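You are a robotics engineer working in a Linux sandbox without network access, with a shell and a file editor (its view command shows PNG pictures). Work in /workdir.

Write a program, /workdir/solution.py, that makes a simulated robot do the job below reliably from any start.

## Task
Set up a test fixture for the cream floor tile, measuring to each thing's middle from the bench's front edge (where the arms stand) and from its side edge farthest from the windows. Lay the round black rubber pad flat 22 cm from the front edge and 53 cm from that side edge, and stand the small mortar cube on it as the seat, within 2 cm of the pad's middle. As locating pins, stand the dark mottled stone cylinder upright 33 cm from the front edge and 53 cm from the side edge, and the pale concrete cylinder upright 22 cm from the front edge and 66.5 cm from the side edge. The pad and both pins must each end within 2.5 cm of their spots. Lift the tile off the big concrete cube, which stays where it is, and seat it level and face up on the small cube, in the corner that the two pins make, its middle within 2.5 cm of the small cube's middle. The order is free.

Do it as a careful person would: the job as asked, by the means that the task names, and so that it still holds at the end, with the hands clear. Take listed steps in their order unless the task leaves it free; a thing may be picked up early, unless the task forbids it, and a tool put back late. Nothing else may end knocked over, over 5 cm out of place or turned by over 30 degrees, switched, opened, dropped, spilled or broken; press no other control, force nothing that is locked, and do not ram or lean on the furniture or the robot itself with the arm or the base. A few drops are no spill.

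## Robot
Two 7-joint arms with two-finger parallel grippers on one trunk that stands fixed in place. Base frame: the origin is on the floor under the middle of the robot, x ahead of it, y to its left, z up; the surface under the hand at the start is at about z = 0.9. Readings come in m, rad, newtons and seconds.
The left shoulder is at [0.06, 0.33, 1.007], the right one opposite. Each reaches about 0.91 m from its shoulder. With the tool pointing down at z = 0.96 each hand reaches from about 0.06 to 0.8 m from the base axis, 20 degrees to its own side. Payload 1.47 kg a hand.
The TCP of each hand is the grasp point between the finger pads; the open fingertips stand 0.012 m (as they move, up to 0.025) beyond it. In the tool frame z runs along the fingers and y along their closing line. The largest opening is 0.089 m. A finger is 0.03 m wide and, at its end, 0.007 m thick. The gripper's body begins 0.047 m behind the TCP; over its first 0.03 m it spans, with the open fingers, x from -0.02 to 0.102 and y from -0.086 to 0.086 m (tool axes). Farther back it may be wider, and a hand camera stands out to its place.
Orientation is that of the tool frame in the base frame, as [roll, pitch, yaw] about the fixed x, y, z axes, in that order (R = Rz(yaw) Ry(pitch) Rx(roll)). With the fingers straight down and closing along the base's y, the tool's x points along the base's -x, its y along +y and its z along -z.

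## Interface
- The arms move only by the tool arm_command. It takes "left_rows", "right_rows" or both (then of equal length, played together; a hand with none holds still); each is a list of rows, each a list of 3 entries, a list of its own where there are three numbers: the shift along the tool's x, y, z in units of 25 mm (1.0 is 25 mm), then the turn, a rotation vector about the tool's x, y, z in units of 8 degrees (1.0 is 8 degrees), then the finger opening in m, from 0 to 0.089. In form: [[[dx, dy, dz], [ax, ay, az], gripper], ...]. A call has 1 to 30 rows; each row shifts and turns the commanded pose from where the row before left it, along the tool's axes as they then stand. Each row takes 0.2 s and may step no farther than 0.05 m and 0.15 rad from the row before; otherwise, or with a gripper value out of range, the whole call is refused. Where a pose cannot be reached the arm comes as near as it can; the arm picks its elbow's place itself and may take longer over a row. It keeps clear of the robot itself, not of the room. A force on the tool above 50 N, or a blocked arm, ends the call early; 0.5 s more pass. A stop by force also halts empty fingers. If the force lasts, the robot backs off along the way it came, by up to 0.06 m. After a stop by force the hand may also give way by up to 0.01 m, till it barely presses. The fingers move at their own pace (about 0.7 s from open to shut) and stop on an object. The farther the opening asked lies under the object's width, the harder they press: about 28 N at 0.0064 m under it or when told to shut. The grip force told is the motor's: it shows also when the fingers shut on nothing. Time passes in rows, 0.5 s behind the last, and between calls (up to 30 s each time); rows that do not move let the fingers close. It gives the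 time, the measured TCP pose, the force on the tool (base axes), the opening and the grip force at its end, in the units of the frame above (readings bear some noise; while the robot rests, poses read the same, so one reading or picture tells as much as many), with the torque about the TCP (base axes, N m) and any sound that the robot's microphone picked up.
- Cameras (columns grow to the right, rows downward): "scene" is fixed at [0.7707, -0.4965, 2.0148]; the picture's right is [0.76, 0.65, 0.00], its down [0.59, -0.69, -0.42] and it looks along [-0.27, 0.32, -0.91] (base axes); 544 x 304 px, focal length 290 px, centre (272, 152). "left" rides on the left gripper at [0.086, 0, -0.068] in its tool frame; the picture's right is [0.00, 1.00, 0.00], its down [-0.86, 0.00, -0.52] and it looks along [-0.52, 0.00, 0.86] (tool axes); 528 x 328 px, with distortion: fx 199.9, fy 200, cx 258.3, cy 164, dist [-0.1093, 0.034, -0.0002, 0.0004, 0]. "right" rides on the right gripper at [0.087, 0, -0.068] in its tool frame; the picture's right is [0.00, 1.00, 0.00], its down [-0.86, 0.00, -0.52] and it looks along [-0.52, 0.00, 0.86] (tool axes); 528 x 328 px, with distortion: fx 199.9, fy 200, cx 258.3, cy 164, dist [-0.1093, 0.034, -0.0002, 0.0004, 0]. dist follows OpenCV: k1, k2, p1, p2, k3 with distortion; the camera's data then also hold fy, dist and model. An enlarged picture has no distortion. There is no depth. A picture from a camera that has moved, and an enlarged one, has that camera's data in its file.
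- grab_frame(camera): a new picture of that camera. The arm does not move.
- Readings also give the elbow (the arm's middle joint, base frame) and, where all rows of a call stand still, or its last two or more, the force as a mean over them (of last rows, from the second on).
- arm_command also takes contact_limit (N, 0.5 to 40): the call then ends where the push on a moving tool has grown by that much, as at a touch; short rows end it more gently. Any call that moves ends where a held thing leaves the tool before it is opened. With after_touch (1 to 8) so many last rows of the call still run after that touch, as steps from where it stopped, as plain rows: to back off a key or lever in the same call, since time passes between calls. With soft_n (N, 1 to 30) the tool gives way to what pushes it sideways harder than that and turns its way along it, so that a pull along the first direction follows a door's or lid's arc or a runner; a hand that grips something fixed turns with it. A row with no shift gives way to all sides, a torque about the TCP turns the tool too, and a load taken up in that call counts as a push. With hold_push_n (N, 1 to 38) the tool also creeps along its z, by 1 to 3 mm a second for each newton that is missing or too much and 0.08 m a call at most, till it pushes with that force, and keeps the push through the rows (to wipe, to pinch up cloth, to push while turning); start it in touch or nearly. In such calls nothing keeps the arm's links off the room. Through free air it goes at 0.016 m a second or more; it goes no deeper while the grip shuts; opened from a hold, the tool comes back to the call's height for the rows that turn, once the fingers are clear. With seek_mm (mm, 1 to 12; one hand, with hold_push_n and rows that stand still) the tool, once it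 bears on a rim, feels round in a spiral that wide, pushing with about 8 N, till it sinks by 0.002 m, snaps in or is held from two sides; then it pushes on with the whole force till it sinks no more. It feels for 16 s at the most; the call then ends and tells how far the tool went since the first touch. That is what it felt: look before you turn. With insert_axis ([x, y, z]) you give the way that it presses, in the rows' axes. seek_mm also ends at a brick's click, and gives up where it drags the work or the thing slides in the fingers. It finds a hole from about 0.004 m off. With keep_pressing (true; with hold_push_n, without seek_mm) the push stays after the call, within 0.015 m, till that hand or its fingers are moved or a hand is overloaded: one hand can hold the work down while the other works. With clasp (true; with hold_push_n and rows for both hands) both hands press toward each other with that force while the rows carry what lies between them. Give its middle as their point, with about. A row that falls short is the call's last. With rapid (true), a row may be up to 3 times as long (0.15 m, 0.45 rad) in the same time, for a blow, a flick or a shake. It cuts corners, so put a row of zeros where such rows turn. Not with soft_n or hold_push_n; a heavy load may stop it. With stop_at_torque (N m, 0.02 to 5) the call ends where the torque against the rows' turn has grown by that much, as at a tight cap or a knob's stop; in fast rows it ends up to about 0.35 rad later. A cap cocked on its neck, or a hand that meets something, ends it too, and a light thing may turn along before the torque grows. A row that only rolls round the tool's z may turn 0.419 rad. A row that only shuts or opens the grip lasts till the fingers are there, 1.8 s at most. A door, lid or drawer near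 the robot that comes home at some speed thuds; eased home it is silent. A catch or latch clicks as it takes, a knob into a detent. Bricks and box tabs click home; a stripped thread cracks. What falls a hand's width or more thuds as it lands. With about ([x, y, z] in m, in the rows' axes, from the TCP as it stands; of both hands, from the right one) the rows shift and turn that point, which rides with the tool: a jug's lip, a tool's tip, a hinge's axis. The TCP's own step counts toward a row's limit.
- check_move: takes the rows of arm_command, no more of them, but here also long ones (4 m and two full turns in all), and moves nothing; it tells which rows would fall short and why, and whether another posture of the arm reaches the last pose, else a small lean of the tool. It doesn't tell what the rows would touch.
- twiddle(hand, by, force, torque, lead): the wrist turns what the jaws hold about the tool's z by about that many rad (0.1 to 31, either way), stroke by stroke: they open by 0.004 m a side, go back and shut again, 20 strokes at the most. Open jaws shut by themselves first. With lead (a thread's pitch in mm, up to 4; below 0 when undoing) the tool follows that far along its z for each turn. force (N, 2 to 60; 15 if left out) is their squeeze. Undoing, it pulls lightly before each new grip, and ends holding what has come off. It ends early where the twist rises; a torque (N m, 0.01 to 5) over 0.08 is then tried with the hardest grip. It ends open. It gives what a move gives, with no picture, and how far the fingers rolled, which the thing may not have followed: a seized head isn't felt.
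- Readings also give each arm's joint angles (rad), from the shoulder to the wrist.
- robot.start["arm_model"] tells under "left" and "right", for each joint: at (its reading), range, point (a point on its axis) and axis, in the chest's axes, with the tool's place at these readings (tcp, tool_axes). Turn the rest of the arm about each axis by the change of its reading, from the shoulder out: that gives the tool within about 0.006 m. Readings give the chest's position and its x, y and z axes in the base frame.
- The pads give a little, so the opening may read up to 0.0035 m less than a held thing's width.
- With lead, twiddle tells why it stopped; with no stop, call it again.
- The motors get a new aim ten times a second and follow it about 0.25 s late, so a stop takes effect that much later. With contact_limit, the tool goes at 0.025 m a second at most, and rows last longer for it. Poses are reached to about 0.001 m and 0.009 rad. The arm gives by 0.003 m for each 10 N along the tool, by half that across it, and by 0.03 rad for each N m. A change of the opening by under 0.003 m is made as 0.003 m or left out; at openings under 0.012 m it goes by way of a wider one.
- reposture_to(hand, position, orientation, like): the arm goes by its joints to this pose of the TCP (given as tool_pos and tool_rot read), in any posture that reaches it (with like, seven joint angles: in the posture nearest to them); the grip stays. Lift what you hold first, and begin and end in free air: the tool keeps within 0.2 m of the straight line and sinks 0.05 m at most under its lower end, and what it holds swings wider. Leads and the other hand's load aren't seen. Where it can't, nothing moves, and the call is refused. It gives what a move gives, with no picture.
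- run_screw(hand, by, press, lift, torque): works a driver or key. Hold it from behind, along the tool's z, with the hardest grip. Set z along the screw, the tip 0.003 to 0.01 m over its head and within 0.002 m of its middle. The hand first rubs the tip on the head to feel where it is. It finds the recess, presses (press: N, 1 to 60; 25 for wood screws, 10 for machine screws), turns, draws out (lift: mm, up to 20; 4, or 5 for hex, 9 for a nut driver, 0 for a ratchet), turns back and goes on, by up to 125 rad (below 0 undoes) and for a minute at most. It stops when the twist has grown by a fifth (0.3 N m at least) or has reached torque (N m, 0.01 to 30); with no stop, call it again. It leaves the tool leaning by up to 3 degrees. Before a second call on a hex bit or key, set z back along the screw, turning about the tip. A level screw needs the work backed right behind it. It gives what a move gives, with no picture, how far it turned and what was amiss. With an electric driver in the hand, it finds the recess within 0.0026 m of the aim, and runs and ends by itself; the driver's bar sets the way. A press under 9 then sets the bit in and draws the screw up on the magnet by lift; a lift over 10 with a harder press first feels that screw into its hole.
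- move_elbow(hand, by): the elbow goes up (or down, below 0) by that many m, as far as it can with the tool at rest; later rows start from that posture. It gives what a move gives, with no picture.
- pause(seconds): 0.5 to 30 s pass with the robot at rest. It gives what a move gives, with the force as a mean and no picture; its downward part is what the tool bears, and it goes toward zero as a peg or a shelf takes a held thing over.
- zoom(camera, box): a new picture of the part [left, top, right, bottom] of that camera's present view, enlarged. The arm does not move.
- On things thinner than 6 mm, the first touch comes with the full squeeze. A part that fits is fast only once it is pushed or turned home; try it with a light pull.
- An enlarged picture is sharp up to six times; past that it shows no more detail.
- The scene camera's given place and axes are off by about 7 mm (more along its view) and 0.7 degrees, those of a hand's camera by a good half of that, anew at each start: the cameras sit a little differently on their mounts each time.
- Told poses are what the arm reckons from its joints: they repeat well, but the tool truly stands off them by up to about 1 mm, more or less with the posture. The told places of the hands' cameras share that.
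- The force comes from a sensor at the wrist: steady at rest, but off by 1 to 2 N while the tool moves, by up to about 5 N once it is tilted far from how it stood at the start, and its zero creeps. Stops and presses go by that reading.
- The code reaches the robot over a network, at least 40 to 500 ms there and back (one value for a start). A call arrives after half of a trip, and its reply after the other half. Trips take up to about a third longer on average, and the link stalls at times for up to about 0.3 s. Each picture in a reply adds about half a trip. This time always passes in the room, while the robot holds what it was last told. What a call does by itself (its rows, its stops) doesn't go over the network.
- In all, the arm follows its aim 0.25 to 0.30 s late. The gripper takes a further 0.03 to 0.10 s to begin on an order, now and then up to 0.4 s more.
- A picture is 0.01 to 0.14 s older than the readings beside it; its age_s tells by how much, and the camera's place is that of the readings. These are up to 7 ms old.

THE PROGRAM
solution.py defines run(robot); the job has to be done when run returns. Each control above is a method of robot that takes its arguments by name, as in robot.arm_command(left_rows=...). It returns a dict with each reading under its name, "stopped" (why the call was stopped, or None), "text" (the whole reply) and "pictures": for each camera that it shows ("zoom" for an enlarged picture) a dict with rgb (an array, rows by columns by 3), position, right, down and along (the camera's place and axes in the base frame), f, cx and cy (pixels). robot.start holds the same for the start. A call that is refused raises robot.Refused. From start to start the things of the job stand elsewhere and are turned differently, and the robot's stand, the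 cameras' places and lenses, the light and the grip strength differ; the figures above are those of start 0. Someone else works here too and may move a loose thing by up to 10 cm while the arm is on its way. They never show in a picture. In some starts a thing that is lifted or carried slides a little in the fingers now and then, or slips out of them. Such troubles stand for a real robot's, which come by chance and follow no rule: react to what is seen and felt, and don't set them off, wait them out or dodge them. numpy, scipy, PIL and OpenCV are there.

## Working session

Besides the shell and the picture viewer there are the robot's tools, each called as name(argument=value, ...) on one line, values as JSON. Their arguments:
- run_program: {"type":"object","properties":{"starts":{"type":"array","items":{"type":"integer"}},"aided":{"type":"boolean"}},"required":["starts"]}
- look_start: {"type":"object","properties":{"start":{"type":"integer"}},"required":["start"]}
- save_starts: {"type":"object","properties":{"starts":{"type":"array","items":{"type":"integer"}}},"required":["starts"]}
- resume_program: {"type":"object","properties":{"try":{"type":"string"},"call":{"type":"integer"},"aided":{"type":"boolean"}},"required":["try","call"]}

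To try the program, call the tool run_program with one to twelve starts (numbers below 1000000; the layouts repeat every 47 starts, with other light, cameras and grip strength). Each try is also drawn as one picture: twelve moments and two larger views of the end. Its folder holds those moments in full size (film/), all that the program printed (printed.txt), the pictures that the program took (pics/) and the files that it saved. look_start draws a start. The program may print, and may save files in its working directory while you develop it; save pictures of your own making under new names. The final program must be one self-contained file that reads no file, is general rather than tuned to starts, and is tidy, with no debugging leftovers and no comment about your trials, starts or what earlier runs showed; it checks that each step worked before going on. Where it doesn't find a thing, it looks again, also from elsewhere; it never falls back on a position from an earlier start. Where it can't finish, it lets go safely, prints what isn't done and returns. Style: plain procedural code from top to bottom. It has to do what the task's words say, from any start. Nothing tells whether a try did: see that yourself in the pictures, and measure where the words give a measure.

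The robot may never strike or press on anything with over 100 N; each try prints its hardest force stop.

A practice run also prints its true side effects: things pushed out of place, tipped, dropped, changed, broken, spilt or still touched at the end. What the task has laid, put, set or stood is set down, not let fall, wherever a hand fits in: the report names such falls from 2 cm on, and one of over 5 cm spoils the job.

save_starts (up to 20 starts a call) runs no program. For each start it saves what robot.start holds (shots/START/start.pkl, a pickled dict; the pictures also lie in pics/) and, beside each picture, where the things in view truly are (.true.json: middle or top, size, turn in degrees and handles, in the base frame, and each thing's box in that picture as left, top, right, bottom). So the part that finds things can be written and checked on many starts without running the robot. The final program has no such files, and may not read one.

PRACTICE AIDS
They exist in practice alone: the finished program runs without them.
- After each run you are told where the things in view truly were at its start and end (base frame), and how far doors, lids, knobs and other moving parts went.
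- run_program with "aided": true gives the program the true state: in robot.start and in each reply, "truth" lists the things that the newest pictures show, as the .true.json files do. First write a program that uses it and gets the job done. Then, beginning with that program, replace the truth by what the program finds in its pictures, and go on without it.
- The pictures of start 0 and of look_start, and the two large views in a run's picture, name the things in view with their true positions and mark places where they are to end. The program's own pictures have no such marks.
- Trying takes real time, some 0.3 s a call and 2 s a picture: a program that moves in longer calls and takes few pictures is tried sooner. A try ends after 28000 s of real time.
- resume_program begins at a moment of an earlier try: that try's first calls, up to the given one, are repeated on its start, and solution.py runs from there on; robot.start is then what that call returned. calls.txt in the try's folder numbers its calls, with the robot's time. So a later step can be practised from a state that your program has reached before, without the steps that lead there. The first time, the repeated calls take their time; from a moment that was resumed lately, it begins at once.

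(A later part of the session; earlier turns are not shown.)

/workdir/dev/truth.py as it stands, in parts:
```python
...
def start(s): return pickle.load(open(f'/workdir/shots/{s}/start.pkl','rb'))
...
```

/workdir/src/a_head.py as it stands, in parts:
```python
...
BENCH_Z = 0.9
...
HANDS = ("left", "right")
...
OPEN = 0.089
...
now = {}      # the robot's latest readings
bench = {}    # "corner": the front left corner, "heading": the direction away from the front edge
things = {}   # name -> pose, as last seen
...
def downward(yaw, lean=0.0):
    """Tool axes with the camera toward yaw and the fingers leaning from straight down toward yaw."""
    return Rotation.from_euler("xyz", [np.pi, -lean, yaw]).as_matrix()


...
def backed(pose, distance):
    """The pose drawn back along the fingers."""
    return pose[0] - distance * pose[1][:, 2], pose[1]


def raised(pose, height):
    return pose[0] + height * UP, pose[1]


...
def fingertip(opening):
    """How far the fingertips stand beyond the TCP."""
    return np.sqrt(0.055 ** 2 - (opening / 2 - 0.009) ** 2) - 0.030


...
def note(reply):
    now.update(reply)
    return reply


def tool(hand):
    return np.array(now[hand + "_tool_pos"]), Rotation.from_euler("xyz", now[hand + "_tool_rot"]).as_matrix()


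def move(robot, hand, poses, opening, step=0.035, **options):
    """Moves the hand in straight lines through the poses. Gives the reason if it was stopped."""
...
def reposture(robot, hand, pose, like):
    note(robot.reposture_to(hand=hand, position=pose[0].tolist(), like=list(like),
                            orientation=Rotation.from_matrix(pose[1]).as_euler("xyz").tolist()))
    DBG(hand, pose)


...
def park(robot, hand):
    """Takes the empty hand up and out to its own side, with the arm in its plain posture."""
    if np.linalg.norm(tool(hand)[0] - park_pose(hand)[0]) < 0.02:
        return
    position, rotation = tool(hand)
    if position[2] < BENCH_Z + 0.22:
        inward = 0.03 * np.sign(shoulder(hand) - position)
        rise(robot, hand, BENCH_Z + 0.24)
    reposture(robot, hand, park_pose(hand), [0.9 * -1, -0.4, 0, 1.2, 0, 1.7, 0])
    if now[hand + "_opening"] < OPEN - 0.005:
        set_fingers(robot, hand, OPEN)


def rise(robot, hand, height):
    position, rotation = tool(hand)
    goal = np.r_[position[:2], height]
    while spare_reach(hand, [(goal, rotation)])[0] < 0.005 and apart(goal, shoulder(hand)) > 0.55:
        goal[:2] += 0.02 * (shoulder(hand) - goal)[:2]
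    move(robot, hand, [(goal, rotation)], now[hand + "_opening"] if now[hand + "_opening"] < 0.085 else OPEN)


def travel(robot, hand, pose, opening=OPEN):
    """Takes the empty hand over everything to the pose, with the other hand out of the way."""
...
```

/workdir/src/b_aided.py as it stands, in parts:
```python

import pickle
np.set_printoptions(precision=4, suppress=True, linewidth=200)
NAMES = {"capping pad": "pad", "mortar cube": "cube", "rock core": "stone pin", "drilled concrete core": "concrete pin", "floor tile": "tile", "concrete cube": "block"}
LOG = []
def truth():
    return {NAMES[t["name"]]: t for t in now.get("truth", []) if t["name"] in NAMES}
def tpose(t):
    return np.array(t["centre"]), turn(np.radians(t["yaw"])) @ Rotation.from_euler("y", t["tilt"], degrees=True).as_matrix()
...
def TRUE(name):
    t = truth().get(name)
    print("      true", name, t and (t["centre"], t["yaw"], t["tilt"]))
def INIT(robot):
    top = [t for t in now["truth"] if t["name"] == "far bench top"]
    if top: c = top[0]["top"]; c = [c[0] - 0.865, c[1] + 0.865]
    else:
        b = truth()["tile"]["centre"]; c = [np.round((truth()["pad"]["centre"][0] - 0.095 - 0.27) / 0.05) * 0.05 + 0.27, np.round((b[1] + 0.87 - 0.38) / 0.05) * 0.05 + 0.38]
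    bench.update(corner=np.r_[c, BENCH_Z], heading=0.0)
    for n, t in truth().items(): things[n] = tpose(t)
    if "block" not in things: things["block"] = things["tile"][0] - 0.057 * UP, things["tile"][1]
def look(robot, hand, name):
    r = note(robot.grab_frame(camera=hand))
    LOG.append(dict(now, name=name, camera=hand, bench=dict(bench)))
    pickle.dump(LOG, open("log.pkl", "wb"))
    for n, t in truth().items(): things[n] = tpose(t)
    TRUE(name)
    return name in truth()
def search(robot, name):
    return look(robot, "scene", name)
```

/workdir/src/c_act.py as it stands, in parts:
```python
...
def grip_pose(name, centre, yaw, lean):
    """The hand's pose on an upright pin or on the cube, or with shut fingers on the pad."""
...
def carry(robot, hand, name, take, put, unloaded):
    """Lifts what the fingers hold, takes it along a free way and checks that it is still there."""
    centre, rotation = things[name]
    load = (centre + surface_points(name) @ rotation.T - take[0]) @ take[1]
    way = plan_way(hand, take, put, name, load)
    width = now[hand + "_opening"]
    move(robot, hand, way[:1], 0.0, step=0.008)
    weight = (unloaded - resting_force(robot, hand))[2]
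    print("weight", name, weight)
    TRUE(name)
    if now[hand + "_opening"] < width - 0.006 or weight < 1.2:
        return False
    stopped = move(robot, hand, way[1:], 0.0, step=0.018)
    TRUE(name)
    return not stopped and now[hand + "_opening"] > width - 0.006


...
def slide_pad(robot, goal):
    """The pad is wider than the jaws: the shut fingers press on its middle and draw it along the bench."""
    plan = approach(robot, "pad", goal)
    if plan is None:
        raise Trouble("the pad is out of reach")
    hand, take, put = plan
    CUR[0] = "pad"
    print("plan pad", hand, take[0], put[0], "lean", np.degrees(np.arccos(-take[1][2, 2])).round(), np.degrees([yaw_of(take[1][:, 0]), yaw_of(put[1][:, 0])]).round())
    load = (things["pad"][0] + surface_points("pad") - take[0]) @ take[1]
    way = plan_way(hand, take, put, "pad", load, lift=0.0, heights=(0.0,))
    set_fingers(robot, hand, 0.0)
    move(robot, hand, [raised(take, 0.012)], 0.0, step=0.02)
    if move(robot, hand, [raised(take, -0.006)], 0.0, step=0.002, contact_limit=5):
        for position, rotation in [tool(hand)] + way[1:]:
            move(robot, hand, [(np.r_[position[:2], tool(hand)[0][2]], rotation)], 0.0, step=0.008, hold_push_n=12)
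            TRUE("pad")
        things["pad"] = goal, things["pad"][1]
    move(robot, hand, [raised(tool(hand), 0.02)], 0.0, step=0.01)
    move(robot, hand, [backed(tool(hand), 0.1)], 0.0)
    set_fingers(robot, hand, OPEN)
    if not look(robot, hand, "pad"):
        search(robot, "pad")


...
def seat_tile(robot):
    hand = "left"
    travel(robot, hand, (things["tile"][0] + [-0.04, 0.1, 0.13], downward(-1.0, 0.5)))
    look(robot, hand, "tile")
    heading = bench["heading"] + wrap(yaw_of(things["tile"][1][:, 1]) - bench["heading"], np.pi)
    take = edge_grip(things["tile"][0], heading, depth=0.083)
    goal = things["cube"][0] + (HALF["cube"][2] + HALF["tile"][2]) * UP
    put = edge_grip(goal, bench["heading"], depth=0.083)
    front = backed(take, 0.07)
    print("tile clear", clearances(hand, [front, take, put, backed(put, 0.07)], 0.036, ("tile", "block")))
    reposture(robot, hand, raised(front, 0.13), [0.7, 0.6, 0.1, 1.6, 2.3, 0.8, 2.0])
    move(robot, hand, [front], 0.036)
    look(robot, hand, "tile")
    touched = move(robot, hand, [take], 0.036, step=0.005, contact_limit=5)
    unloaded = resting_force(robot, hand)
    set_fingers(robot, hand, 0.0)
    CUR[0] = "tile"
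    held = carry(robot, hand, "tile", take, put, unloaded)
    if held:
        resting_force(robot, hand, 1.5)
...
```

run_program(starts=[1,3,28], aided=true)

```text
start 1: the program ran to its end; ended at 234 s after 129 calls; force stops 0; side effects: none; picture: runs/007_start1/film.png
truly, at the start (base frame, m): capping pad middle [0.48, 0.268, 0.906], turned 159.0 degrees; far bench top top [1.235, -0.385, 0.9], turned -90.0 degrees; mortar cube middle [0.667, 0.211, 0.925], turned 1.0 degrees; rock core middle [0.554, 0.135, 0.95], turned -166.0 degrees; drilled concrete core middle [0.876, -0.023, 0.95], turned 159.0 degrees; floor tile middle [0.572, -0.39, 1.007], turned -90.0 degrees; concrete cube middle [0.572, -0.39, 0.95], turned -90.0 degrees
truly, at the end (base frame, m): capping pad middle [0.588, -0.048, 0.906], turned -172.0 degrees; far bench top top [1.235, -0.385, 0.9], turned -90.0 degrees; mortar cube middle [0.589, -0.047, 0.938], turned -40.0 degrees; rock core middle [0.7, -0.047, 0.95], turned 178.0 degrees; drilled concrete core middle [0.59, -0.185, 0.95], turned -152.0 degrees; floor tile middle [0.588, -0.053, 0.97], turned -90.0 degrees
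truly, parts that move: far bench front first drawer slides from 0 (shut) to 380 (open) mm: 0 at the start, 0 to 0 on the way, 0 at the end; far bench front second drawer slides from 0 (shut) to 380 (open) mm: 0 at the start, 0 to 0 on the way, 0 at the end
.9677]  F [-0.2, 0.3, 0.0] o 0.0317 0.0  
   t186.6 left [0.5548 0.1035 0.967 ] err [-1.  1. -1.] 0.0 F [-0.3, 0.3, 0.0] o 0.0317 0.1  
      true tile ([0.588, -0.053, 0.97], -90.0, 0)
   t188.6 left [0.5552 0.1028 1.1394] err [ 0. -1. -1.] 0.1 F [0.0, 0.1, 0.0] o 0.0317 0.0  
   t192.8 left [0.28   0.5999 1.2507] err [ 0. -0.  1.] 0.4 F [0.6, 0.0, -0.3] o 0.0317 0.0  
   t194.5 left [0.2803 0.5998 1.2505]  F [0.8, 0.1, 0.0] o 0.0884 0.1  
      true tile ([0.588, -0.053, 0.97], -90.0, 0)
== tile error 0.0061
== concrete pin error 0.3287
   t201.1 right [ 0.7832 -0.0754  1.057 ] err [-2.  0.  0.] 0.2 F [0.4, -0.4, 0.2] o 0.0889 0.0  
      true concrete pin ([0.876, -0.023, 0.95], 159.0, 0)
   t203.2 right [ 0.8272 -0.0509  1.0227] err [-0.  0.  0.] 0.3 F [0.2, -0.3, 0.0] o 0.0889 0.0  
      true concrete pin ([0.876, -0.023, 0.95], 159.0, 0)
plan concrete pin right [ 0.8702 -0.0264  0.9879] [ 0.5888 -0.1916  0.9879] lean 55.0 [30. 80.]
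   t204.3 right [ 0.828  -0.0511  1.0226] err [ 0. -0.  0.] 0.2 F [0.3, -0.1, 0.4] o 0.0889 0.0  
   t207.5 right [ 0.871  -0.027   0.9887] err [ 1. -1.  1.] 0.2 F [0.1, -0.1, 0.7] o 0.0889 0.0  
   t210.3 right [ 0.8706 -0.0266  0.9882]  F [0.6, 0.0, 0.2] o 0.0536 27.8  
   t212.8 right [ 0.8701 -0.0261  1.0063] err [-0.  0.  0.] 0.3 F [0.2, -0.2, -5.0] o 0.0536 27.6  
weight concrete pin 5.25
      true concrete pin ([0.876, -0.022, 0.968], 158.0, 1)
   t220.1 right [ 0.5886 -0.1902  1.0063] err [-0.  1.  0.] 0.2 F [0.4, 0.0, -5.3] o 0.0536 27.9  
      true concrete pin ([0.589, -0.184, 0.968], -152.0, 0)
   t221.0 right [ 0.5888 -0.1919  1.0033] err [-0. -0. -1.] 0.2 F [0.5, -0.1, -5.1] o 0.0536 28.4  
   t223.7 right [ 0.5886 -0.1912  0.9884] err [-0.  0.  8.] 0.4 F [0.7, 0.2, -3.5] o 0.0536 27.4 stopped in row 10 (right hand): the force on the tool changed by as much as was asked; the 
      true concrete pin ([0.59, -0.185, 0.95], -152.0, 0)
   t225.2 right [ 0.5887 -0.1912  0.9883]  F [0.5, -0.1, 0.0] o 0.072 0.0  
   t227.1 right [ 0.5716 -0.2885  1.0569] err [-0. -0. -0.] 0.1 F [0.5, -0.1, 0.2] o 0.072 0.0  
      true concrete pin ([0.59, -0.185, 0.95], -152.0, 0)
== concrete pin error 0.0000
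   t228.6 right [ 0.5716 -0.2881  1.14  ] err [ 0.  0. -0.] 0.1 F [0.6, -0.1, 0.1] o 0.072 0.0  
   t231.8 right [ 0.2797 -0.5998  1.2503] err [-0.  0.  0.] 0.4 F [0.3, -0.1, -0.1] o 0.072 0.1  
   t233.7 right [ 0.2806 -0.5994  1.2497]  F [0.1, -0.1, -0.1] o 0.0889 0.0  
      true pad ([0.588, -0.048, 0.906], -172.0, 0)

start 3: the program ran to its end; ended at 185 s after 110 calls; force stops 0; side effects: none; picture: runs/007_start3/film.png
truly, at the start (base frame, m): capping pad middle [0.581, 0.318, 0.906], turned 31.0 degrees; far bench top top [1.335, -0.335, 0.9], turned -90.0 degrees; mortar cube middle [0.715, 0.252, 0.925], turned -99.0 degrees; rock core middle [0.542, 0.198, 0.95], turned -91.0 degrees; drilled concrete core middle [0.761, -0.339, 0.95], turned 48.0 degrees; floor tile middle [0.619, -0.34, 1.007], turned -90.0 degrees; concrete cube middle [0.619, -0.34, 0.95], turned -90.0 degrees
truly, at the end (base frame, m): capping pad middle [0.685, 0.006, 0.906], turned 33.0 degrees; far bench top top [1.335, -0.335, 0.9], turned -90.0 degrees; mortar cube middle [0.685, 0.007, 0.938], turned -120.0 degrees; rock core middle [0.8, 0.001, 0.95], turned -90.0 degrees; drilled concrete core middle [0.691, -0.135, 0.95], turned 128.0 degrees; floor tile middle [0.685, 0.008, 0.97], turned -90.0 degrees
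truly, parts that move: far bench front first drawer slides from 0 (shut) to 380 (open) mm: 0 at the start, 0 to 0 on the way, 0 at the end; far bench front second drawer slides from 0 (shut) to 380 (open) mm: 0 at the start, 0 to 0 on the way, 0 at the end
0.9691]  F [-1.2, 0.9, -1.7] o 0.0315 0.2  
   t146.4 left [0.651  0.1567 0.9677] err [-0.  1. -0.] 0.8 F [-1.0, 1.2, -1.6] o 0.0315 0.0  
      true tile ([0.685, 0.008, 0.97], -90.0, 0)
   t148.1 left [0.6505 0.1557 1.1407] err [-1. -1.  1.] 0.1 F [-0.6, 1.1, -1.8] o 0.0315 0.1  
   t152.2 left [0.28   0.6    1.2507] err [0. 0. 1.] 0.3 F [0.0, 0.2, 0.3] o 0.0315 0.0  
   t153.8 left [0.2798 0.5999 1.2505]  F [-0.3, 0.1, 0.1] o 0.0885 0.1  
      true tile ([0.685, 0.008, 0.97], -90.0, 0)
== tile error 0.0010
== concrete pin error 0.2160
   t158.4 right [ 0.7209 -0.3385  1.0902] err [1. 1. 0.] 0.2 F [-0.1, 0.4, 0.0] o 0.0889 0.1  
      true concrete pin ([0.761, -0.339, 0.95], 48.0, 0)
   t160.1 right [ 0.7391 -0.339   1.0324] err [-1.  0. -1.] 0.1 F [-0.4, 0.4, -0.3] o 0.0889 0.1  
      true concrete pin ([0.761, -0.339, 0.95], 48.0, 0)
plan concrete pin right [ 0.761 -0.339  0.977] [ 0.69  -0.135  0.977] lean 20.0 [ 0. 80.]
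   t161.0 right [ 0.7411 -0.3388  1.0346] err [1. 0. 1.] 0.1 F [0.1, 0.6, 0.3] o 0.0889 0.0  
   t164.3 right [ 0.7604 -0.3395  0.977 ] err [-1. -1.  0.] 0.0 F [-0.2, 0.2, -0.2] o 0.0889 0.0  
   t167.0 right [ 0.7605 -0.3397  0.977 ]  F [0.0, 0.2, -0.3] o 0.054 27.9  
   t168.6 right [ 0.7609 -0.3383  0.9939] err [-0.  1. -1.] 0.2 F [-0.3, 0.3, -5.3] o 0.054 28.0  
weight concrete pin 5.0200000000000005
      true concrete pin ([0.762, -0.338, 0.967], 48.0, 0)
   t172.8 right [ 0.6892 -0.1365  0.9946] err [-1. -2. -0.] 0.4 F [-0.2, 0.5, -5.5] o 0.054 27.8  
      true concrete pin ([0.689, -0.136, 0.968], 128.0, 0)
   t173.6 right [ 0.6895 -0.1336  0.9924] err [-0.  1. -1.] 0.3 F [-0.3, 0.2, -5.1] o 0.054 28.1  
   t176.4 right [ 0.6907 -0.1357  0.9771] err [ 1. -1.  8.] 0.2 F [-0.1, 0.6, -4.4] o 0.054 28.2 stopped in row 11 (right hand): the force on the tool changed by as much as was asked; the 
      true concrete pin ([0.691, -0.135, 0.95], 128.0, 0)
   t177.8 right [ 0.6906 -0.1357  0.9771]  F [-0.4, 0.3, -0.2] o 0.0714 0.0  
   t179.9 right [ 0.6828 -0.1761  1.0895] err [-1. -0. -0.] 0.5 F [-0.3, 0.2, -0.2] o 0.0714 0.1  
      true concrete pin ([0.691, -0.135, 0.95], 128.0, 0)
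== concrete pin error 0.0010
   t181.1 right [ 0.6705 -0.1784  1.1393] err [ 0.  1. -1.] 0.1 F [0.2, 0.0, -0.2] o 0.0714 0.1  
   t183.0 right [ 0.2784 -0.6004  1.2506] err [-2. -0.  1.] 0.4 F [-0.5, -0.2, 0.2] o 0.0714 0.1  
   t184.5 right [ 0.2797 -0.6     1.2497]  F [-0.1, 0.4, -0.2] o 0.0885 0.0  
      true pad ([0.685, 0.006, 0.906], 33.0, 0)

start 28: the program ran to its end; ended at 234 s after 139 calls; force stops 0; side effects: none; picture: runs/007_start28/film.png
truly, at the start (base frame, m): capping pad middle [0.495, 0.25, 0.906], turned -90.0 degrees; far bench top top [1.285, -0.385, 0.9], turned -90.0 degrees; mortar cube middle [0.672, 0.181, 0.925], turned -102.0 degrees; rock core middle [0.592, 0.203, 0.95], turned -174.0 degrees; drilled concrete core middle [0.657, -0.261, 0.95], turned 8.0 degrees; floor tile middle [0.575, -0.39, 1.007], turned -90.0 degrees; concrete cube middle [0.575, -0.39, 0.95], turned -90.0 degrees
truly, at the end (base frame, m): capping pad middle [0.637, -0.047, 0.906], turned -75.0 degrees; mortar cube middle [0.637, -0.046, 0.938], turned -120.0 degrees; rock core middle [0.75, -0.051, 0.95], turned 167.0 degrees; drilled concrete core middle [0.64, -0.185, 0.95], turned 88.0 degrees; floor tile middle [0.636, -0.047, 0.97], turned -90.0 degrees
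truly, parts that move: far bench front first drawer slides from 0 (shut) to 380 (open) mm: 0 at the start, 0 to 0 on the way, 0 at the end; far bench front second drawer slides from 0 (shut) to 380 (open) mm: 0 at the start, 0 to 0 on the way, 0 at the end
 [0.3, 0.3, -0.2] o 0.0317 0.1  
   t194.5 left [0.6023 0.1025 0.9667] err [-1. -0. -1.] 0.0 F [0.2, -1.4, 2.8] o 0.0312 0.1  
      true tile ([0.636, -0.047, 0.97], -90.0, 0)
   t196.3 left [0.6024 0.1027 1.1393] err [ 0.  0. -1.] 0.1 F [0.6, -0.1, -1.0] o 0.0317 0.1  
   t200.3 left [0.28   0.6003 1.2502] err [0. 0. 0.] 0.2 F [-0.3, 0.1, -0.5] o 0.0317 0.2  
   t201.9 left [0.2804 0.6    1.2503]  F [-0.4, 0.0, -0.2] o 0.0888 0.1  
      true tile ([0.636, -0.047, 0.97], -90.0, 0)
== tile error 0.0014
== concrete pin error 0.0779
   t207.3 right [ 0.6564 -0.2618  1.0962] err [-1. -1. -1.] 0.2 F [-0.3, -0.1, -0.1] o 0.0888 0.1  
      true concrete pin ([0.657, -0.261, 0.95], 8.0, 0)
   t209.2 right [ 0.6565 -0.2606  1.0373] err [-1.  0.  0.] 0.3 F [-0.1, -0.1, -0.2] o 0.0888 0.0  
      true concrete pin ([0.657, -0.261, 0.95], 8.0, 0)
plan concrete pin right [ 0.657 -0.261  0.977] [ 0.64  -0.185  0.977] lean 0.0 [10. 90.]
   t210.2 right [ 0.6572 -0.2613  1.0377] err [ 0. -0.  1.] 0.5 F [-0.3, -0.1, -0.3] o 0.0888 0.0  
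   t213.7 right [ 0.6568 -0.2618  0.9764] err [-0. -1. -1.] 0.4 F [-0.2, -0.2, 0.1] o 0.0888 0.0  
   t216.4 right [ 0.6569 -0.261   0.9764]  F [-2.0, 1.2, 0.1] o 0.054 28.0  
   t218.0 right [ 0.6569 -0.2605  0.9944] err [-0.  1. -1.] 0.1 F [-0.4, 0.3, -5.6] o 0.054 27.4  
weight concrete pin 5.380000000000001
      true concrete pin ([0.658, -0.262, 0.968], 8.0, 0)
   t222.2 right [ 0.6398 -0.1847  0.995 ] err [-0.  0. -0.] 0.3 F [-0.4, -0.2, -5.5] o 0.054 27.5  
      true concrete pin ([0.64, -0.185, 0.969], 88.0, 1)
   t223.1 right [ 0.6399 -0.1845  0.9932] err [-0.  1.  0.] 0.3 F [-0.3, -0.1, -5.5] o 0.054 28.0  
   t226.0 right [ 0.64   -0.1851  0.9769] err [ 0. -0.  8.] 0.2 F [-0.3, 0.1, -4.6] o 0.054 27.3 stopped in row 12 (right hand): the force on the tool changed by as much as was asked; the 
      true concrete pin ([0.64, -0.185, 0.95], 88.0, 1)
   t227.5 right [ 0.6404 -0.185   0.9769]  F [-0.4, -0.1, 0.0] o 0.0715 0.1  
   t229.5 right [ 0.6387 -0.1847  1.0965] err [-2.  0. -0.] 0.0 F [-0.6, 0.0, -0.1] o 0.0715 0.0  
      true concrete pin ([0.64, -0.185, 0.95], 88.0, 0)
== concrete pin error 0.0000
   t230.7 right [ 0.6273 -0.1874  1.1392] err [ 0.  0. -1.] 0.1 F [-0.5, 0.1, -0.4] o 0.0715 0.0  
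   t232.6 right [ 0.2785 -0.6009  1.2491] err [-2. -1. -1.] 0.4 F [-0.5, -0.2, -0.4] o 0.0715 0.1  
   t234.1 right [ 0.2798 -0.6008  1.2503]  F [-0.4, 0.1, -0.1] o 0.0883 0.1  
      true pad ([0.637, -0.047, 0.906], -75.0, 0)
```

```bash
cd /workdir; for D in $(ls -d runs/* | tail -3); do echo "#### $D"; grep -E "^==|^plan|MOVED|weight|borne|reach|sound|heard|Trouble|Error|tile" $D/printed.txt | cut -c1-150; done
```

```text
#### runs/007_start1
== stone pin error 0.2357
plan stone pin right [0.554 0.135 0.977] [ 0.7   -0.05   0.977] lean 15.0 [40. 20.]
weight stone pin -0.01
== stone pin error 0.2357
plan stone pin right [0.554 0.135 0.977] [ 0.7   -0.05   0.977] lean 15.0 [40. 20.]
weight stone pin 6.04
== stone pin error 0.0030
== pad error 0.3365
plan pad left [0.4841 0.2646 0.9386] [ 0.5941 -0.0534  0.939 ] lean 5.0 [-40. -40.]
== pad error 0.0492
plan pad right [ 0.56   -0.011   0.9374] [ 0.59   -0.05    0.9378] lean 0.0 [50. 50.]
== pad error 0.0036
== cube error 0.2701
plan cube left [0.667 0.211 0.934] [ 0.588  -0.047   0.9464] lean 5.0 [  1. -40.]
weight cube 2.88
== cube error 0.0012
== tile error 0.3454
   t145.8 left [ 0.5466 -0.2086  1.1208] err [ 15.  81. -16.] 9.2 F [0.4, 0.2, -0.2] o 0.0884 0.0  ['left hand out of reach, approached as far as the 
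      true tile ([0.572, -0.39, 1.007], -90.0, 0)
tile clear [0.0309 0.0308 0.021  0.021 ]
      true tile ([0.572, -0.39, 1.007], -90.0, 0)
weight tile 8.88
      true tile ([0.571, -0.39, 1.054], -90.0, 1)
      true tile ([0.589, -0.053, 1.017], -90.0, 0)
      true tile ([0.589, -0.053, 1.017], -90.0, 0)
borne 3.4899999999999998
      true tile ([0.588, -0.053, 0.97], -91.0, 0)
borne -1.16
      true tile ([0.588, -0.053, 0.97], -91.0, 0)
      true tile ([0.588, -0.053, 0.97], -90.0, 0)
      true tile ([0.588, -0.053, 0.97], -90.0, 0)
== tile error 0.0061
== concrete pin error 0.3287
plan concrete pin right [ 0.8702 -0.0264  0.9879] [ 0.5888 -0.1916  0.9879] lean 55.0 [30. 80.]
weight concrete pin 5.25
== concrete pin error 0.0000
#### runs/007_start28
== stone pin error 0.2983
plan stone pin left [0.592 0.203 0.977] [ 0.75  -0.05   0.977] lean 30.0 [-10. -30.]
weight stone pin 6.36
== stone pin error 0.0010
== pad error 0.3332
plan pad left [0.4973 0.248  0.9396] [ 0.6423 -0.052   0.94  ] lean 10.0 [-40. -40.]
== pad error 0.0356
plan pad right [ 0.6221 -0.0186  0.9386] [ 0.6441 -0.0466  0.939 ] lean 5.0 [40. 40.]
== pad error 0.1221
plan pad right [ 0.5281 -0.0086  0.9386] [ 0.6441 -0.0466  0.939 ] lean 5.0 [40. 40.]
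== pad error 0.0095
plan pad right [ 0.6351 -0.0436  0.9386] [ 0.6441 -0.0466  0.939 ] lean 5.0 [40. 40.]
== cube error 0.2300
plan cube left [0.672 0.181 0.934] [ 0.637  -0.046   0.9464] lean 10.0 [-12. -30.]
weight cube 2.68
== cube error 0.0012
== tile error 0.3515
   t155.6 left [ 0.5625 -0.2045  1.1207] err [ 28.  86. -16.] 10.8 F [-0.2, 0.2, 0.6] o 0.0883 0.0  ['left hand out of reach, approached as far as the
      true tile ([0.575, -0.39, 1.007], -90.0, 0)
tile clear [0.058  0.0405 0.021  0.021 ]
      true tile ([0.575, -0.39, 1.007], -90.0, 0)
weight tile 8.690000000000001
      true tile ([0.575, -0.39, 1.052], -90.0, 1)
      true tile ([0.639, -0.046, 1.017], -90.0, 1)
      true tile ([0.639, -0.046, 1.017], -90.0, 1)
borne 4.7
      true tile ([0.636, -0.047, 0.97], -90.0, 0)
borne -1.52
      true tile ([0.636, -0.047, 0.97], -90.0, 0)
      true tile ([0.636, -0.047, 0.97], -90.0, 0)
      true tile ([0.636, -0.047, 0.97], -90.0, 0)
== tile error 0.0014
== concrete pin error 0.0779
plan concrete pin right [ 0.657 -0.261  0.977] [ 0.64  -0.185  0.977] lean 0.0 [10. 90.]
weight concrete pin 5.380000000000001
== concrete pin error 0.0000
#### runs/007_start3
== stone pin error 0.3252
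plan stone pin left [0.542 0.198 0.977] [0.8   0.    0.977] lean 35.0 [-20. -20.]
weight stone pin 6.01
== stone pin error 0.0010
== pad error 0.3362
plan pad left [0.5817 0.3176 0.9404] [ 0.6907 -0.0004  0.9408] lean 15.0 [-30. -30.]
== pad error 0.0480
plan pad left [0.6657 0.0406 0.9404] [ 0.6907 -0.0004  0.9408] lean 15.0 [-30. -30.]
== pad error 0.0078
== cube error 0.2481
plan cube left [0.715 0.252 0.934] [0.685  0.006  0.9464] lean 15.0 [ -9. -30.]
weight cube 2.64
== cube error 0.0012
== tile error 0.3552
   t109.6 left [ 0.5941 -0.1898  1.1277] err [15. 50. -9.] 6.0 F [-0.1, 0.2, -0.5] o 0.0885 0.0  ['left hand out of reach, approached as far as the ar
      true tile ([0.619, -0.34, 1.007], -90.0, 0)
tile clear [0.058 0.058 0.021 0.021]
      true tile ([0.619, -0.34, 1.007], -90.0, 0)
weight tile 8.8
      true tile ([0.621, -0.339, 1.05], -90.0, 1)
      true tile ([0.685, 0.007, 1.017], -90.0, 1)
      true tile ([0.685, 0.007, 1.017], -90.0, 1)
borne 4.4
      true tile ([0.686, 0.008, 0.97], -90.0, 0)
borne -1.27
      true tile ([0.685, 0.008, 0.97], -90.0, 0)
      true tile ([0.685, 0.008, 0.97], -90.0, 0)
      true tile ([0.685, 0.008, 0.97], -90.0, 0)
== tile error 0.0010
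== concrete pin error 0.2160
plan concrete pin right [ 0.761 -0.339  0.977] [ 0.69  -0.135  0.977] lean 20.0 [ 0. 80.]
weight concrete pin 5.0200000000000005
== concrete pin error 0.0010
```

```bash
cd /workdir; sed -n 5,28p runs/007_start1/printed.txt | cut -c1-190; echo ....; awk '/== pad error 0.3332/,/== pad error 0.0095/' runs/007_start28/printed.txt | cut -c1-130 | sed -n 6,52p
```

```text
   t13.0 right [0.5285 0.115  1.0878] err [-2. -0. -5.] 0.6 F [0.2, -0.4, -0.4] o 0.0889 0.2  
      true stone pin ([0.554, 0.135, 0.95], -166.0, 0)
   t14.7 right [0.5417 0.1252 1.0345] err [-0.  0. -0.] 0.3 F [0.2, -0.1, -0.2] o 0.0889 0.1  
      true stone pin ([0.554, 0.135, 0.95], -166.0, 0)
plan stone pin right [0.554 0.135 0.977] [ 0.7   -0.05   0.977] lean 15.0 [40. 20.]
   t15.8 right [0.5421 0.1248 1.0353] err [-0. -0.  0.] 0.4 F [0.1, -0.2, 0.0] o 0.0889 0.2  
   t19.1 right [0.5543 0.1346 0.9779] err [ 0. -0.  1.] 0.3 F [0.1, -0.2, 0.0] o 0.0889 0.1  
   t21.9 right [0.5541 0.1347 0.9782]  F [0.0, -0.3, 0.1] o 0.0541 27.3  
   t23.6 right [0.5539 0.1351 0.9967] err [-0.  0.  2.] 0.3 F [-0.2, -2.0, 1.3] o 0.0536 15.1  
weight stone pin -0.01
      true stone pin ([0.554, 0.135, 0.95], -165.0, 0)
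   t27.3 right [0.5539 0.1352 0.9966]  F [0.2, -0.1, -0.1] o 0.0889 0.2  
   t29.4 right [0.5299 0.1155 1.1099] err [-0.  0. -3.] 0.0 F [0.0, 0.1, -0.2] o 0.0889 0.1  
      true stone pin ([0.554, 0.135, 0.95], -165.0, 0)
== stone pin error 0.2357
   t30.9 right [0.5301 0.1146 1.0935] err [-0. -0.  1.] 0.3 F [0.1, -0.5, -0.1] o 0.0889 0.0  
      true stone pin ([0.554, 0.135, 0.95], -165.0, 0)
   t32.6 right [0.5429 0.1262 1.0345] err [ 1.  1. -0.] 0.5 F [0.0, -0.2, 0.1] o 0.0889 0.1  
      true stone pin ([0.554, 0.135, 0.95], -165.0, 0)
plan stone pin right [0.554 0.135 0.977] [ 0.7   -0.05   0.977] lean 15.0 [40. 20.]
   t33.7 right [0.542  0.1242 1.0353] err [-0. -1.  0.] 0.6 F [0.2, 0.0, 0.2] o 0.0889 0.1  
   t37.0 right [0.5535 0.1344 0.9761] err [-1. -1. -1.] 0.3 F [0.2, -0.2, 0.1] o 0.0889 0.1  
   t39.9 right [0.5533 0.1345 0.9763]  F [0.3, -0.4, 0.1] o 0.0536 28.0  
   t41.5 right [0.5543 0.1348 0.9943] err [ 0. -0. -1.] 0.1 F [0.1, 0.0, -6.0] o 0.0536 27.7  
....
plan pad left [0.4973 0.248  0.9396] [ 0.6423 -0.052   0.94  ] lean 10.0 [-40. -40.]
   t42.7 left [0.4896 0.2545 0.9985]  F [0.1, 0.2, -0.2] o 0.0 20.6  
   t43.9 left [0.4976 0.2478 0.9523] err [ 0. -0.  1.] 0.2 F [0.0, 0.7, -0.3] o 0.0 20.1  
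   t46.5 left [0.4968 0.2481 0.94  ] err [-1.  0.  6.] 0.3 F [0.4, 0.5, 0.7] o 0.0 21.6 stopped in row 10 (left hand): the force o
   t47.3 left [0.4972 0.248  0.9395] err [ 0. -0. -0.] 0.6 F [-5.6, 1.6, 9.7] o 0.0 21.7  
      true pad ([0.495, 0.25, 0.906], -90.0, 0)
   t50.2 left [0.5347 0.1762 0.9395] err [1. 3. 0.] 0.4 F [-3.2, 5.2, 8.9] o 0.0 22.3  
      true pad ([0.527, 0.185, 0.906], -90.0, 0)
   t57.9 left [ 0.6435 -0.0574  0.9392] err [ 1. -5. -0.] 0.7 F [-1.1, 1.2, 9.5] o 0.0 22.0  
      true pad ([0.618, -0.022, 0.906], -85.0, 0)
   t59.1 left [ 0.6431 -0.0567  0.9517] err [-0.  1. -8.] 0.3 F [0.6, 0.1, -0.3] o 0.0 20.3  
   t61.1 left [ 0.63   -0.0447  1.0498] err [ 0.  0. -0.] 0.1 F [0.3, 0.2, -0.2] o 0.0 19.7  
   t63.8 left [ 0.6304 -0.0448  1.05  ]  F [0.5, 0.5, -0.8] o 0.0888 0.1  
      true pad ([0.618, -0.022, 0.906], -85.0, 0)
== pad error 0.0356
   t66.2 left [ 0.5976 -0.0229  1.1395] err [ 1. -0. -1.] 0.1 F [0.0, 0.3, -0.2] o 0.0888 0.0  
   t68.3 left [0.2791 0.6002 1.2491] err [-1.  0. -1.] 0.4 F [0.1, 0.6, -0.4] o 0.0888 0.0  
   t73.3 right [ 0.6147 -0.0262  1.0605] err [ 1. -1.  2.] 0.4 F [-0.1, -0.1, 1.4] o 0.0888 0.2  
      true pad ([0.618, -0.022, 0.906], -85.0, 0)
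   t75.1 right [ 0.6182 -0.0227  0.9961] err [ 0. -1. -2.] 0.5 F [-0.1, 0.2, 0.3] o 0.0888 0.1  
      true pad ([0.618, -0.022, 0.906], -85.0, 0)
plan pad right [ 0.6221 -0.0186  0.9386] [ 0.6441 -0.0466  0.939 ] lean 5.0 [40. 40.]
   t77.1 right [ 0.6175 -0.0226  0.9959]  F [0.1, 0.0, 0.0] o 0.0 22.1  
   t78.4 right [ 0.6218 -0.0178  0.9507] err [-0.  1.  0.] 0.1 F [0.0, 0.2, 0.2] o 0.0 22.5  
   t81.0 right [ 0.6224 -0.0192  0.9328] err [ 0. -1.  0.] 0.1 F [0.3, 0.3, 0.2] o 0.0 22.9  
   t82.3 right [ 0.6223 -0.0191  0.9531] err [-0.  0.  0.] 0.1 F [0.1, 0.3, 0.2] o 0.0 22.7  
   t83.7 right [ 0.6155 -0.0247  1.0523] err [ 0.  0. -0.] 0.0 F [0.1, 0.1, 0.2] o 0.0 22.9  
   t85.6 right [ 0.6154 -0.0245  1.052 ]  F [0.2, 0.1, 0.1] o 0.0888 0.2  
      true pad ([0.524, -0.012, 0.906], -84.0, 0)
== pad error 0.1221
   t87.8 right [ 0.5202 -0.0159  1.0584] err [ 0. -1.  0.] 0.2 F [-0.1, 0.2, 0.0] o 0.0888 0.0  
      true pad ([0.524, -0.012, 0.906], -84.0, 0)
   t89.6 right [ 0.5244 -0.0113  0.998 ] err [ 0.  1. -0.] 0.6 F [0.2, 0.0, -0.2] o 0.0888 0.0  
      true pad ([0.524, -0.012, 0.906], -84.0, 0)
plan pad right [ 0.5281 -0.0086  0.9386] [ 0.6441 -0.0466  0.939 ] lean 5.0 [40. 40.]
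   t91.6 right [ 0.5243 -0.0114  0.9983]  F [0.2, 0.1, 0.0] o 0.0 23.0  
   t92.8 right [ 0.5276 -0.0087  0.9509] err [-0. -0.  0.] 0.2 F [0.1, 0.2, 0.0] o 0.0 22.5  
   t95.5 right [ 0.5281 -0.0087  0.9384] err [ 0. -0.  6.] 0.2 F [0.0, 0.1, 1.3] o 0.0 23.1 stopped in row 10 (right hand): the fo
   t96.3 right [ 0.5281 -0.0086  0.938 ] err [ 0.  0. -0.] 0.1 F [-2.0, -1.5, 6.8] o 0.0 22.0  
      true pad ([0.524, -0.012, 0.906], -84.0, 0)
   t97.8 right [ 0.5572 -0.0157  0.9378] err [ 0.  2. -0.] 0.0 F [-3.7, -0.4, 10.2] o 0.0 21.6  
      true pad ([0.551, -0.019, 0.906], -84.0, 0)
   t100.9 right [ 0.6445 -0.0468  0.9377] err [ 0. -0. -0.] 0.1 F [-3.8, 0.0, 11.3] o 0.0 22.0  
      true pad ([0.631, -0.047, 0.906], -77.0, 0)
   t102.1 right [ 0.6447 -0.0484  0.9485] err [ 0. -2. -9.] 0.3 F [0.2, 0.1, -0.2] o 0.0 23.0  
   t103.5 right [ 0.6385 -0.054   1.0487] err [ 0. -0.  1.] 0.0 F [-0.2, 0.1, 0.1] o 0.0 23.3  
   t105.6 right [ 0.6384 -0.0539  1.0484]  F [0.0, 0.0, 0.0] o 0.0888 0.1  
```

```bash
cd /workdir; python3 - <<'E'
s=open('src/b_aided.py').read()
s=s.replace('import pickle\n','import pickle, builtins\nLOGF = open("log.txt", "w", buffering=1)\ndef print(*a): builtins.print(*a, file=LOGF)\n')
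open('src/b_aided.py','w').write(s)
E
cat > dev/e3.py <<'E'

def run(robot):
    note(robot.start); INIT(robot)
    for hand in HANDS: park(robot, hand)
    search(robot,"pad")
    h="left"; sign=-1; CUR[0]="pad"
    def pad(): return np.array(truth()["pad"]["centre"])
    for F,step,lean,op in ((12,0.008,0,0),(20,0.008,0,0),(12,0.02,0,0),(20,0.02,0,0),(20,0.02,0.25,0),(20,0.02,0,0.03),(7,0.02,0,0),(28,0.02,0,0)):
        for k in range(2):
            P=pad(); take=grip_pose("pad",P,0.0,lean)
            if op: take=raised(take,-0.001)
            travel(robot,h,raised(take,0.05),op)
            move(robot,h,[raised(take,0.012)],op)
            if move(robot,h,[raised(take,-0.006)],op,step=0.002,contact_limit=5): break
        note(robot.arm_command(left_rows=[[[0,0,0],[0,0,0],op]]*3,hold_push_n=F))
        P=pad(); a=tool(h)
        move(robot,h,[(a[0]+[0,sign*0.15,0],a[1])],op,step=step,hold_push_n=F)
        print("RES",F,step,lean,op,"hand",tool(h)[0]-a[0],"pad",pad()-P,now["left_wrist_force"])
        move(robot,h,[raised(tool(h),0.03)],op); sign=-sign
    P=pad(); R=downward(-np.pi/2)
    travel(robot,h,(P+[0,0.075,0.06],R),0.06)
    move(robot,h,[(np.r_[P[:2]+[0,0.075],0.9+fingertip(0.06)+0.004],R)],0.06,step=0.005,contact_limit=4)
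    a=tool(h)
    move(robot,h,[(a[0]+[0,-0.17,0],a[1])],0.06,step=0.012)
    print("RES push","hand",tool(h)[0],"pad",pad(),pad()-P,now["left_wrist_force"])
    move(robot,h,[raised(tool(h),0.03)],0.06)
E
cat src/a_head.py src/b_aided.py src/c_act.py dev/e3.py > solution.py
```

```text
(no output)
```

run_program(starts=[0], aided=true)

```text
start 0: the program ran to its end; ended at 105 s after 55 calls; force stops 0; side effects: none; picture: runs/008_start0/film.png
truly, at the start (base frame, m): capping pad middle [0.384, 0.15, 0.906], turned -90.0 degrees; far bench top top [1.135, -0.485, 0.9], turned -90.0 degrees; mortar cube middle [0.493, 0.082, 0.925], turned -27.0 degrees; rock core middle [0.571, -0.044, 0.95], turned 76.0 degrees; drilled concrete core middle [0.915, -0.272, 0.95], turned 176.0 degrees; floor tile middle [0.464, -0.49, 1.007], turned -90.0 degrees; far bench front first drawer middle [0.46, 0.065, 0.769], slid to 0.0 (shut 0.0, open 0.38); concrete cube middle [0.464, -0.49, 0.95], turned -90.0 degrees
truly, at the end (base frame, m): capping pad middle [0.414, -0.026, 0.906], turned -91.0 degrees; mortar cube middle [0.502, 0.087, 0.925], turned -36.0 degrees; rock core middle [0.571, -0.044, 0.95], turned 76.0 degrees; drilled concrete core middle [0.915, -0.272, 0.95], turned 176.0 degrees; floor tile middle [0.464, -0.49, 1.007], turned -90.0 degrees; far bench front first drawer middle [0.46, 0.065, 0.769], slid to 0.0 (shut 0.0, open 0.38); concrete cube middle [0.464, -0.49, 0.95], turned -90.0 degrees
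truly, parts that move: far bench front first drawer slides from 0 (shut) to 380 (open) mm: 0 at the start, 0 to 0 on the way, 0 at the end; far bench front second drawer slides from 0 (shut) to 380 (open) mm: 0 at the start, 0 to 0 on the way, 0 at the end
```

```bash
cd /workdir; D=$(ls -d runs/* | tail -1); grep -E "RES|MOVED" $D/log.txt | cut -c1-170
```

```text
RES 12 0.008 0 0 hand [ 0.0007 -0.1518  0.0004] pad [ 0.001 -0.138  0.   ] [-2.0, 1.5, 11.2]
RES 20 0.008 0 0 hand [0.0045 0.1462 0.0001] pad [0.005 0.143 0.   ] [0.4, -3.8, 20.1]
RES 12 0.02 0 0 hand [ 0.0023 -0.148   0.0002] pad [ 0.001 -0.145  0.   ] [-1.3, 6.5, 13.0]
RES 20 0.02 0 0 hand [0.0041 0.1474 0.    ] pad [0.005 0.147 0.   ] [0.6, -2.3, 20.3]
RES 20 0.02 0.25 0 hand [ 0.0041 -0.1439 -0.0003] pad [ 0.004 -0.142  0.   ] [-3.8, 15.5, 26.5]
RES 20 0.02 0 0.03 hand [ 0.0037  0.0861 -0.0002] pad [0.005 0.048 0.   ] [0.5, 5.0, 1.4]
RES 7 0.02 0 0 hand [-0.0006 -0.1496 -0.0031] pad [ 0.    -0.074  0.   ] [-0.1, 0.0, -0.1]
   MOVED cube [0.493 0.082 0.925] [0.501, 0.088, 0.925] 0
RES 28 0.02 0 0 hand [0.0063 0.1459 0.0002] pad [0.007 0.145 0.   ] [0.8, -2.4, 28.4]
RES push hand [0.415  0.0301 0.925 ] pad [ 0.415 -0.026  0.906] [ 0.   -0.15  0.  ] [0.1, 1.1, 0.5]
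```

```bash
cd /workdir; python3 - <<'E'
s=open('src/b_aided.py').read()
a=s.index('def look(')
s=s[:a]+'''def project0(c, X):
    d = X - c["position"]; return np.array([c["cx"] + c["f"] * (d @ c["right"]) / (d @ c["along"]), c["cy"] + c["f"] * (d @ c["down"]) / (d @ c["along"])]), d @ c["along"]
def keep(r, name, camera):
    LOG.append(dict(now, name=name, camera=camera, bench=dict(bench), known=dict(things)))
    pickle.dump(LOG, open("log.pkl", "wb"))
def look(robot, hand, name, full=False):
    if hand == "scene" and not full:
        c = robot.start["pictures"]["scene"]; uv, d = project0(c, things[name][0] + np.random.uniform(-0.03, 0.03, 3) * [1, 1, 0]); h = 0.17 * c["f"] / d
        box = [max(uv[0] - h * 1.79, 0), max(uv[1] - h, 0), min(uv[0] + h * 1.79, 544), min(uv[1] + h, 304)]
        r = note(robot.zoom(camera="scene", box=[int(v) for v in box]))
    else:
        r = note(robot.grab_frame(camera=hand))
    for n, t in truth().items(): things[n] = tpose(t)
    keep(r, name, hand)
    TRUE(name)
    return name in truth()
def search(robot, name):
    return look(robot, "scene", name, True)
def survey(robot):
    search(robot, "pad")
    for n in ("cube", "concrete pin", "tile"): look(robot, "scene", n)
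    move(robot, "left", [(np.array([0.47, bench["corner"][1] - 0.2, 1.17]), downward(0.0, 0.35))], OPEN)
    look(robot, "left", "pad")
    park(robot, "left")
    move(robot, "right", [(np.r_[things["tile"][0][:2] + [-0.03, 0.03], 1.2], downward(0.0, 0.55))], OPEN)
    look(robot, "right", "tile")
    park(robot, "right")
'''
open('src/b_aided.py','w').write(s)
s=open('src/c_act.py').read()
s=s.replace('''        for position, rotation in [tool(hand)] + way[1:]:
            move(robot, hand, [(np.r_[position[:2], tool(hand)[0][2]], rotation)], 0.0, step=0.008, hold_push_n=12)
''','''        note(robot.arm_command(**{hand + "_rows": [[[0, 0, 0], [0, 0, 0], 0.0]] * 3}, hold_push_n=18))
        for position, rotation in way[1:]:
            move(robot, hand, [(np.r_[position[:2], tool(hand)[0][2]], rotation)], 0.0, step=0.018, hold_push_n=18)
''')
s=s.replace('''    travel(robot, hand, (things["tile"][0] + [-0.04, 0.1, 0.13], downward(-1.0, 0.5)))
    look(robot, hand, "tile")
''','''    park(robot, "right")
''')
s=s.replace('''    reposture(robot, hand, raised(front, 0.13), [0.7, 0.6, 0.1, 1.6, 2.3, 0.8, 2.0])
''','''    rise(robot, hand, BENCH_Z + 0.24)
    reposture(robot, hand, raised(backed(front, 0.03), 0.14), [0.7, 0.6, 0.1, 1.6, 2.3, 0.8, 2.0])
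    look(robot, hand, "tile")
''')
s=s.replace('''    look(robot, hand, "tile")
    touched =''','''    look(robot, hand, "tile")
    look(robot, "scene", "tile")
    touched =''')
s=s.replace('''    look(robot, hand, "tile")
    park(robot, hand)
    search(robot, "tile")
''','''    look(robot, hand, "tile")
    park(robot, hand)
    look(robot, "scene", "tile")
''')
s=s.replace('''    search(robot, "pad")
    for name in ("stone''','''    survey(robot)
    for name in ("stone''')
s=s.replace('''    for hand in HANDS:
        park(robot, hand)
    search(robot, "pad")
''','''    travel(robot, "right", (things["tile"][0] + [-0.06, -0.04, 0.19], downward(0.5, 0.55)))
    look(robot, "right", "tile")
    for hand in HANDS:
        park(robot, hand)
    search(robot, "pad")
    look(robot, "scene", "tile")
''')
s=s.replace('''    stopped = move(robot, hand, way[1:], 0.0, step=0.018)
''','''    stopped = move(robot, hand, way[1:], 0.0, step=0.018)
    print("carried", name, (unloaded - now[hand + "_wrist_force"])[2], now[hand + "_opening"], now[hand + "_grasp_force"], stopped)
''')
s=s.replace('''    print("weight", name, weight)''','''    print("weight", name, round(weight, 1), now[hand + "_opening"], now[hand + "_grasp_force"])''')
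s=s.replace('''    if now[hand + "_opening"] < width - 0.006 or weight < 1.2:''','''    if now[hand + "_opening"] < width - 0.006 or weight < 1.2:''')
s=s.replace('''def run(robot):
''','''def run(robot):
    try:
        job(robot)
    except (Trouble, robot.Refused) as e:
        builtins.print("TROUBLE", e)


def job(robot):
''')
open('src/c_act.py','w').write(s)
E
cat src/a_head.py src/b_aided.py src/c_act.py > solution.py; python3 -c "import ast;ast.parse(open('solution.py').read())"
```

```text
(no output)
```

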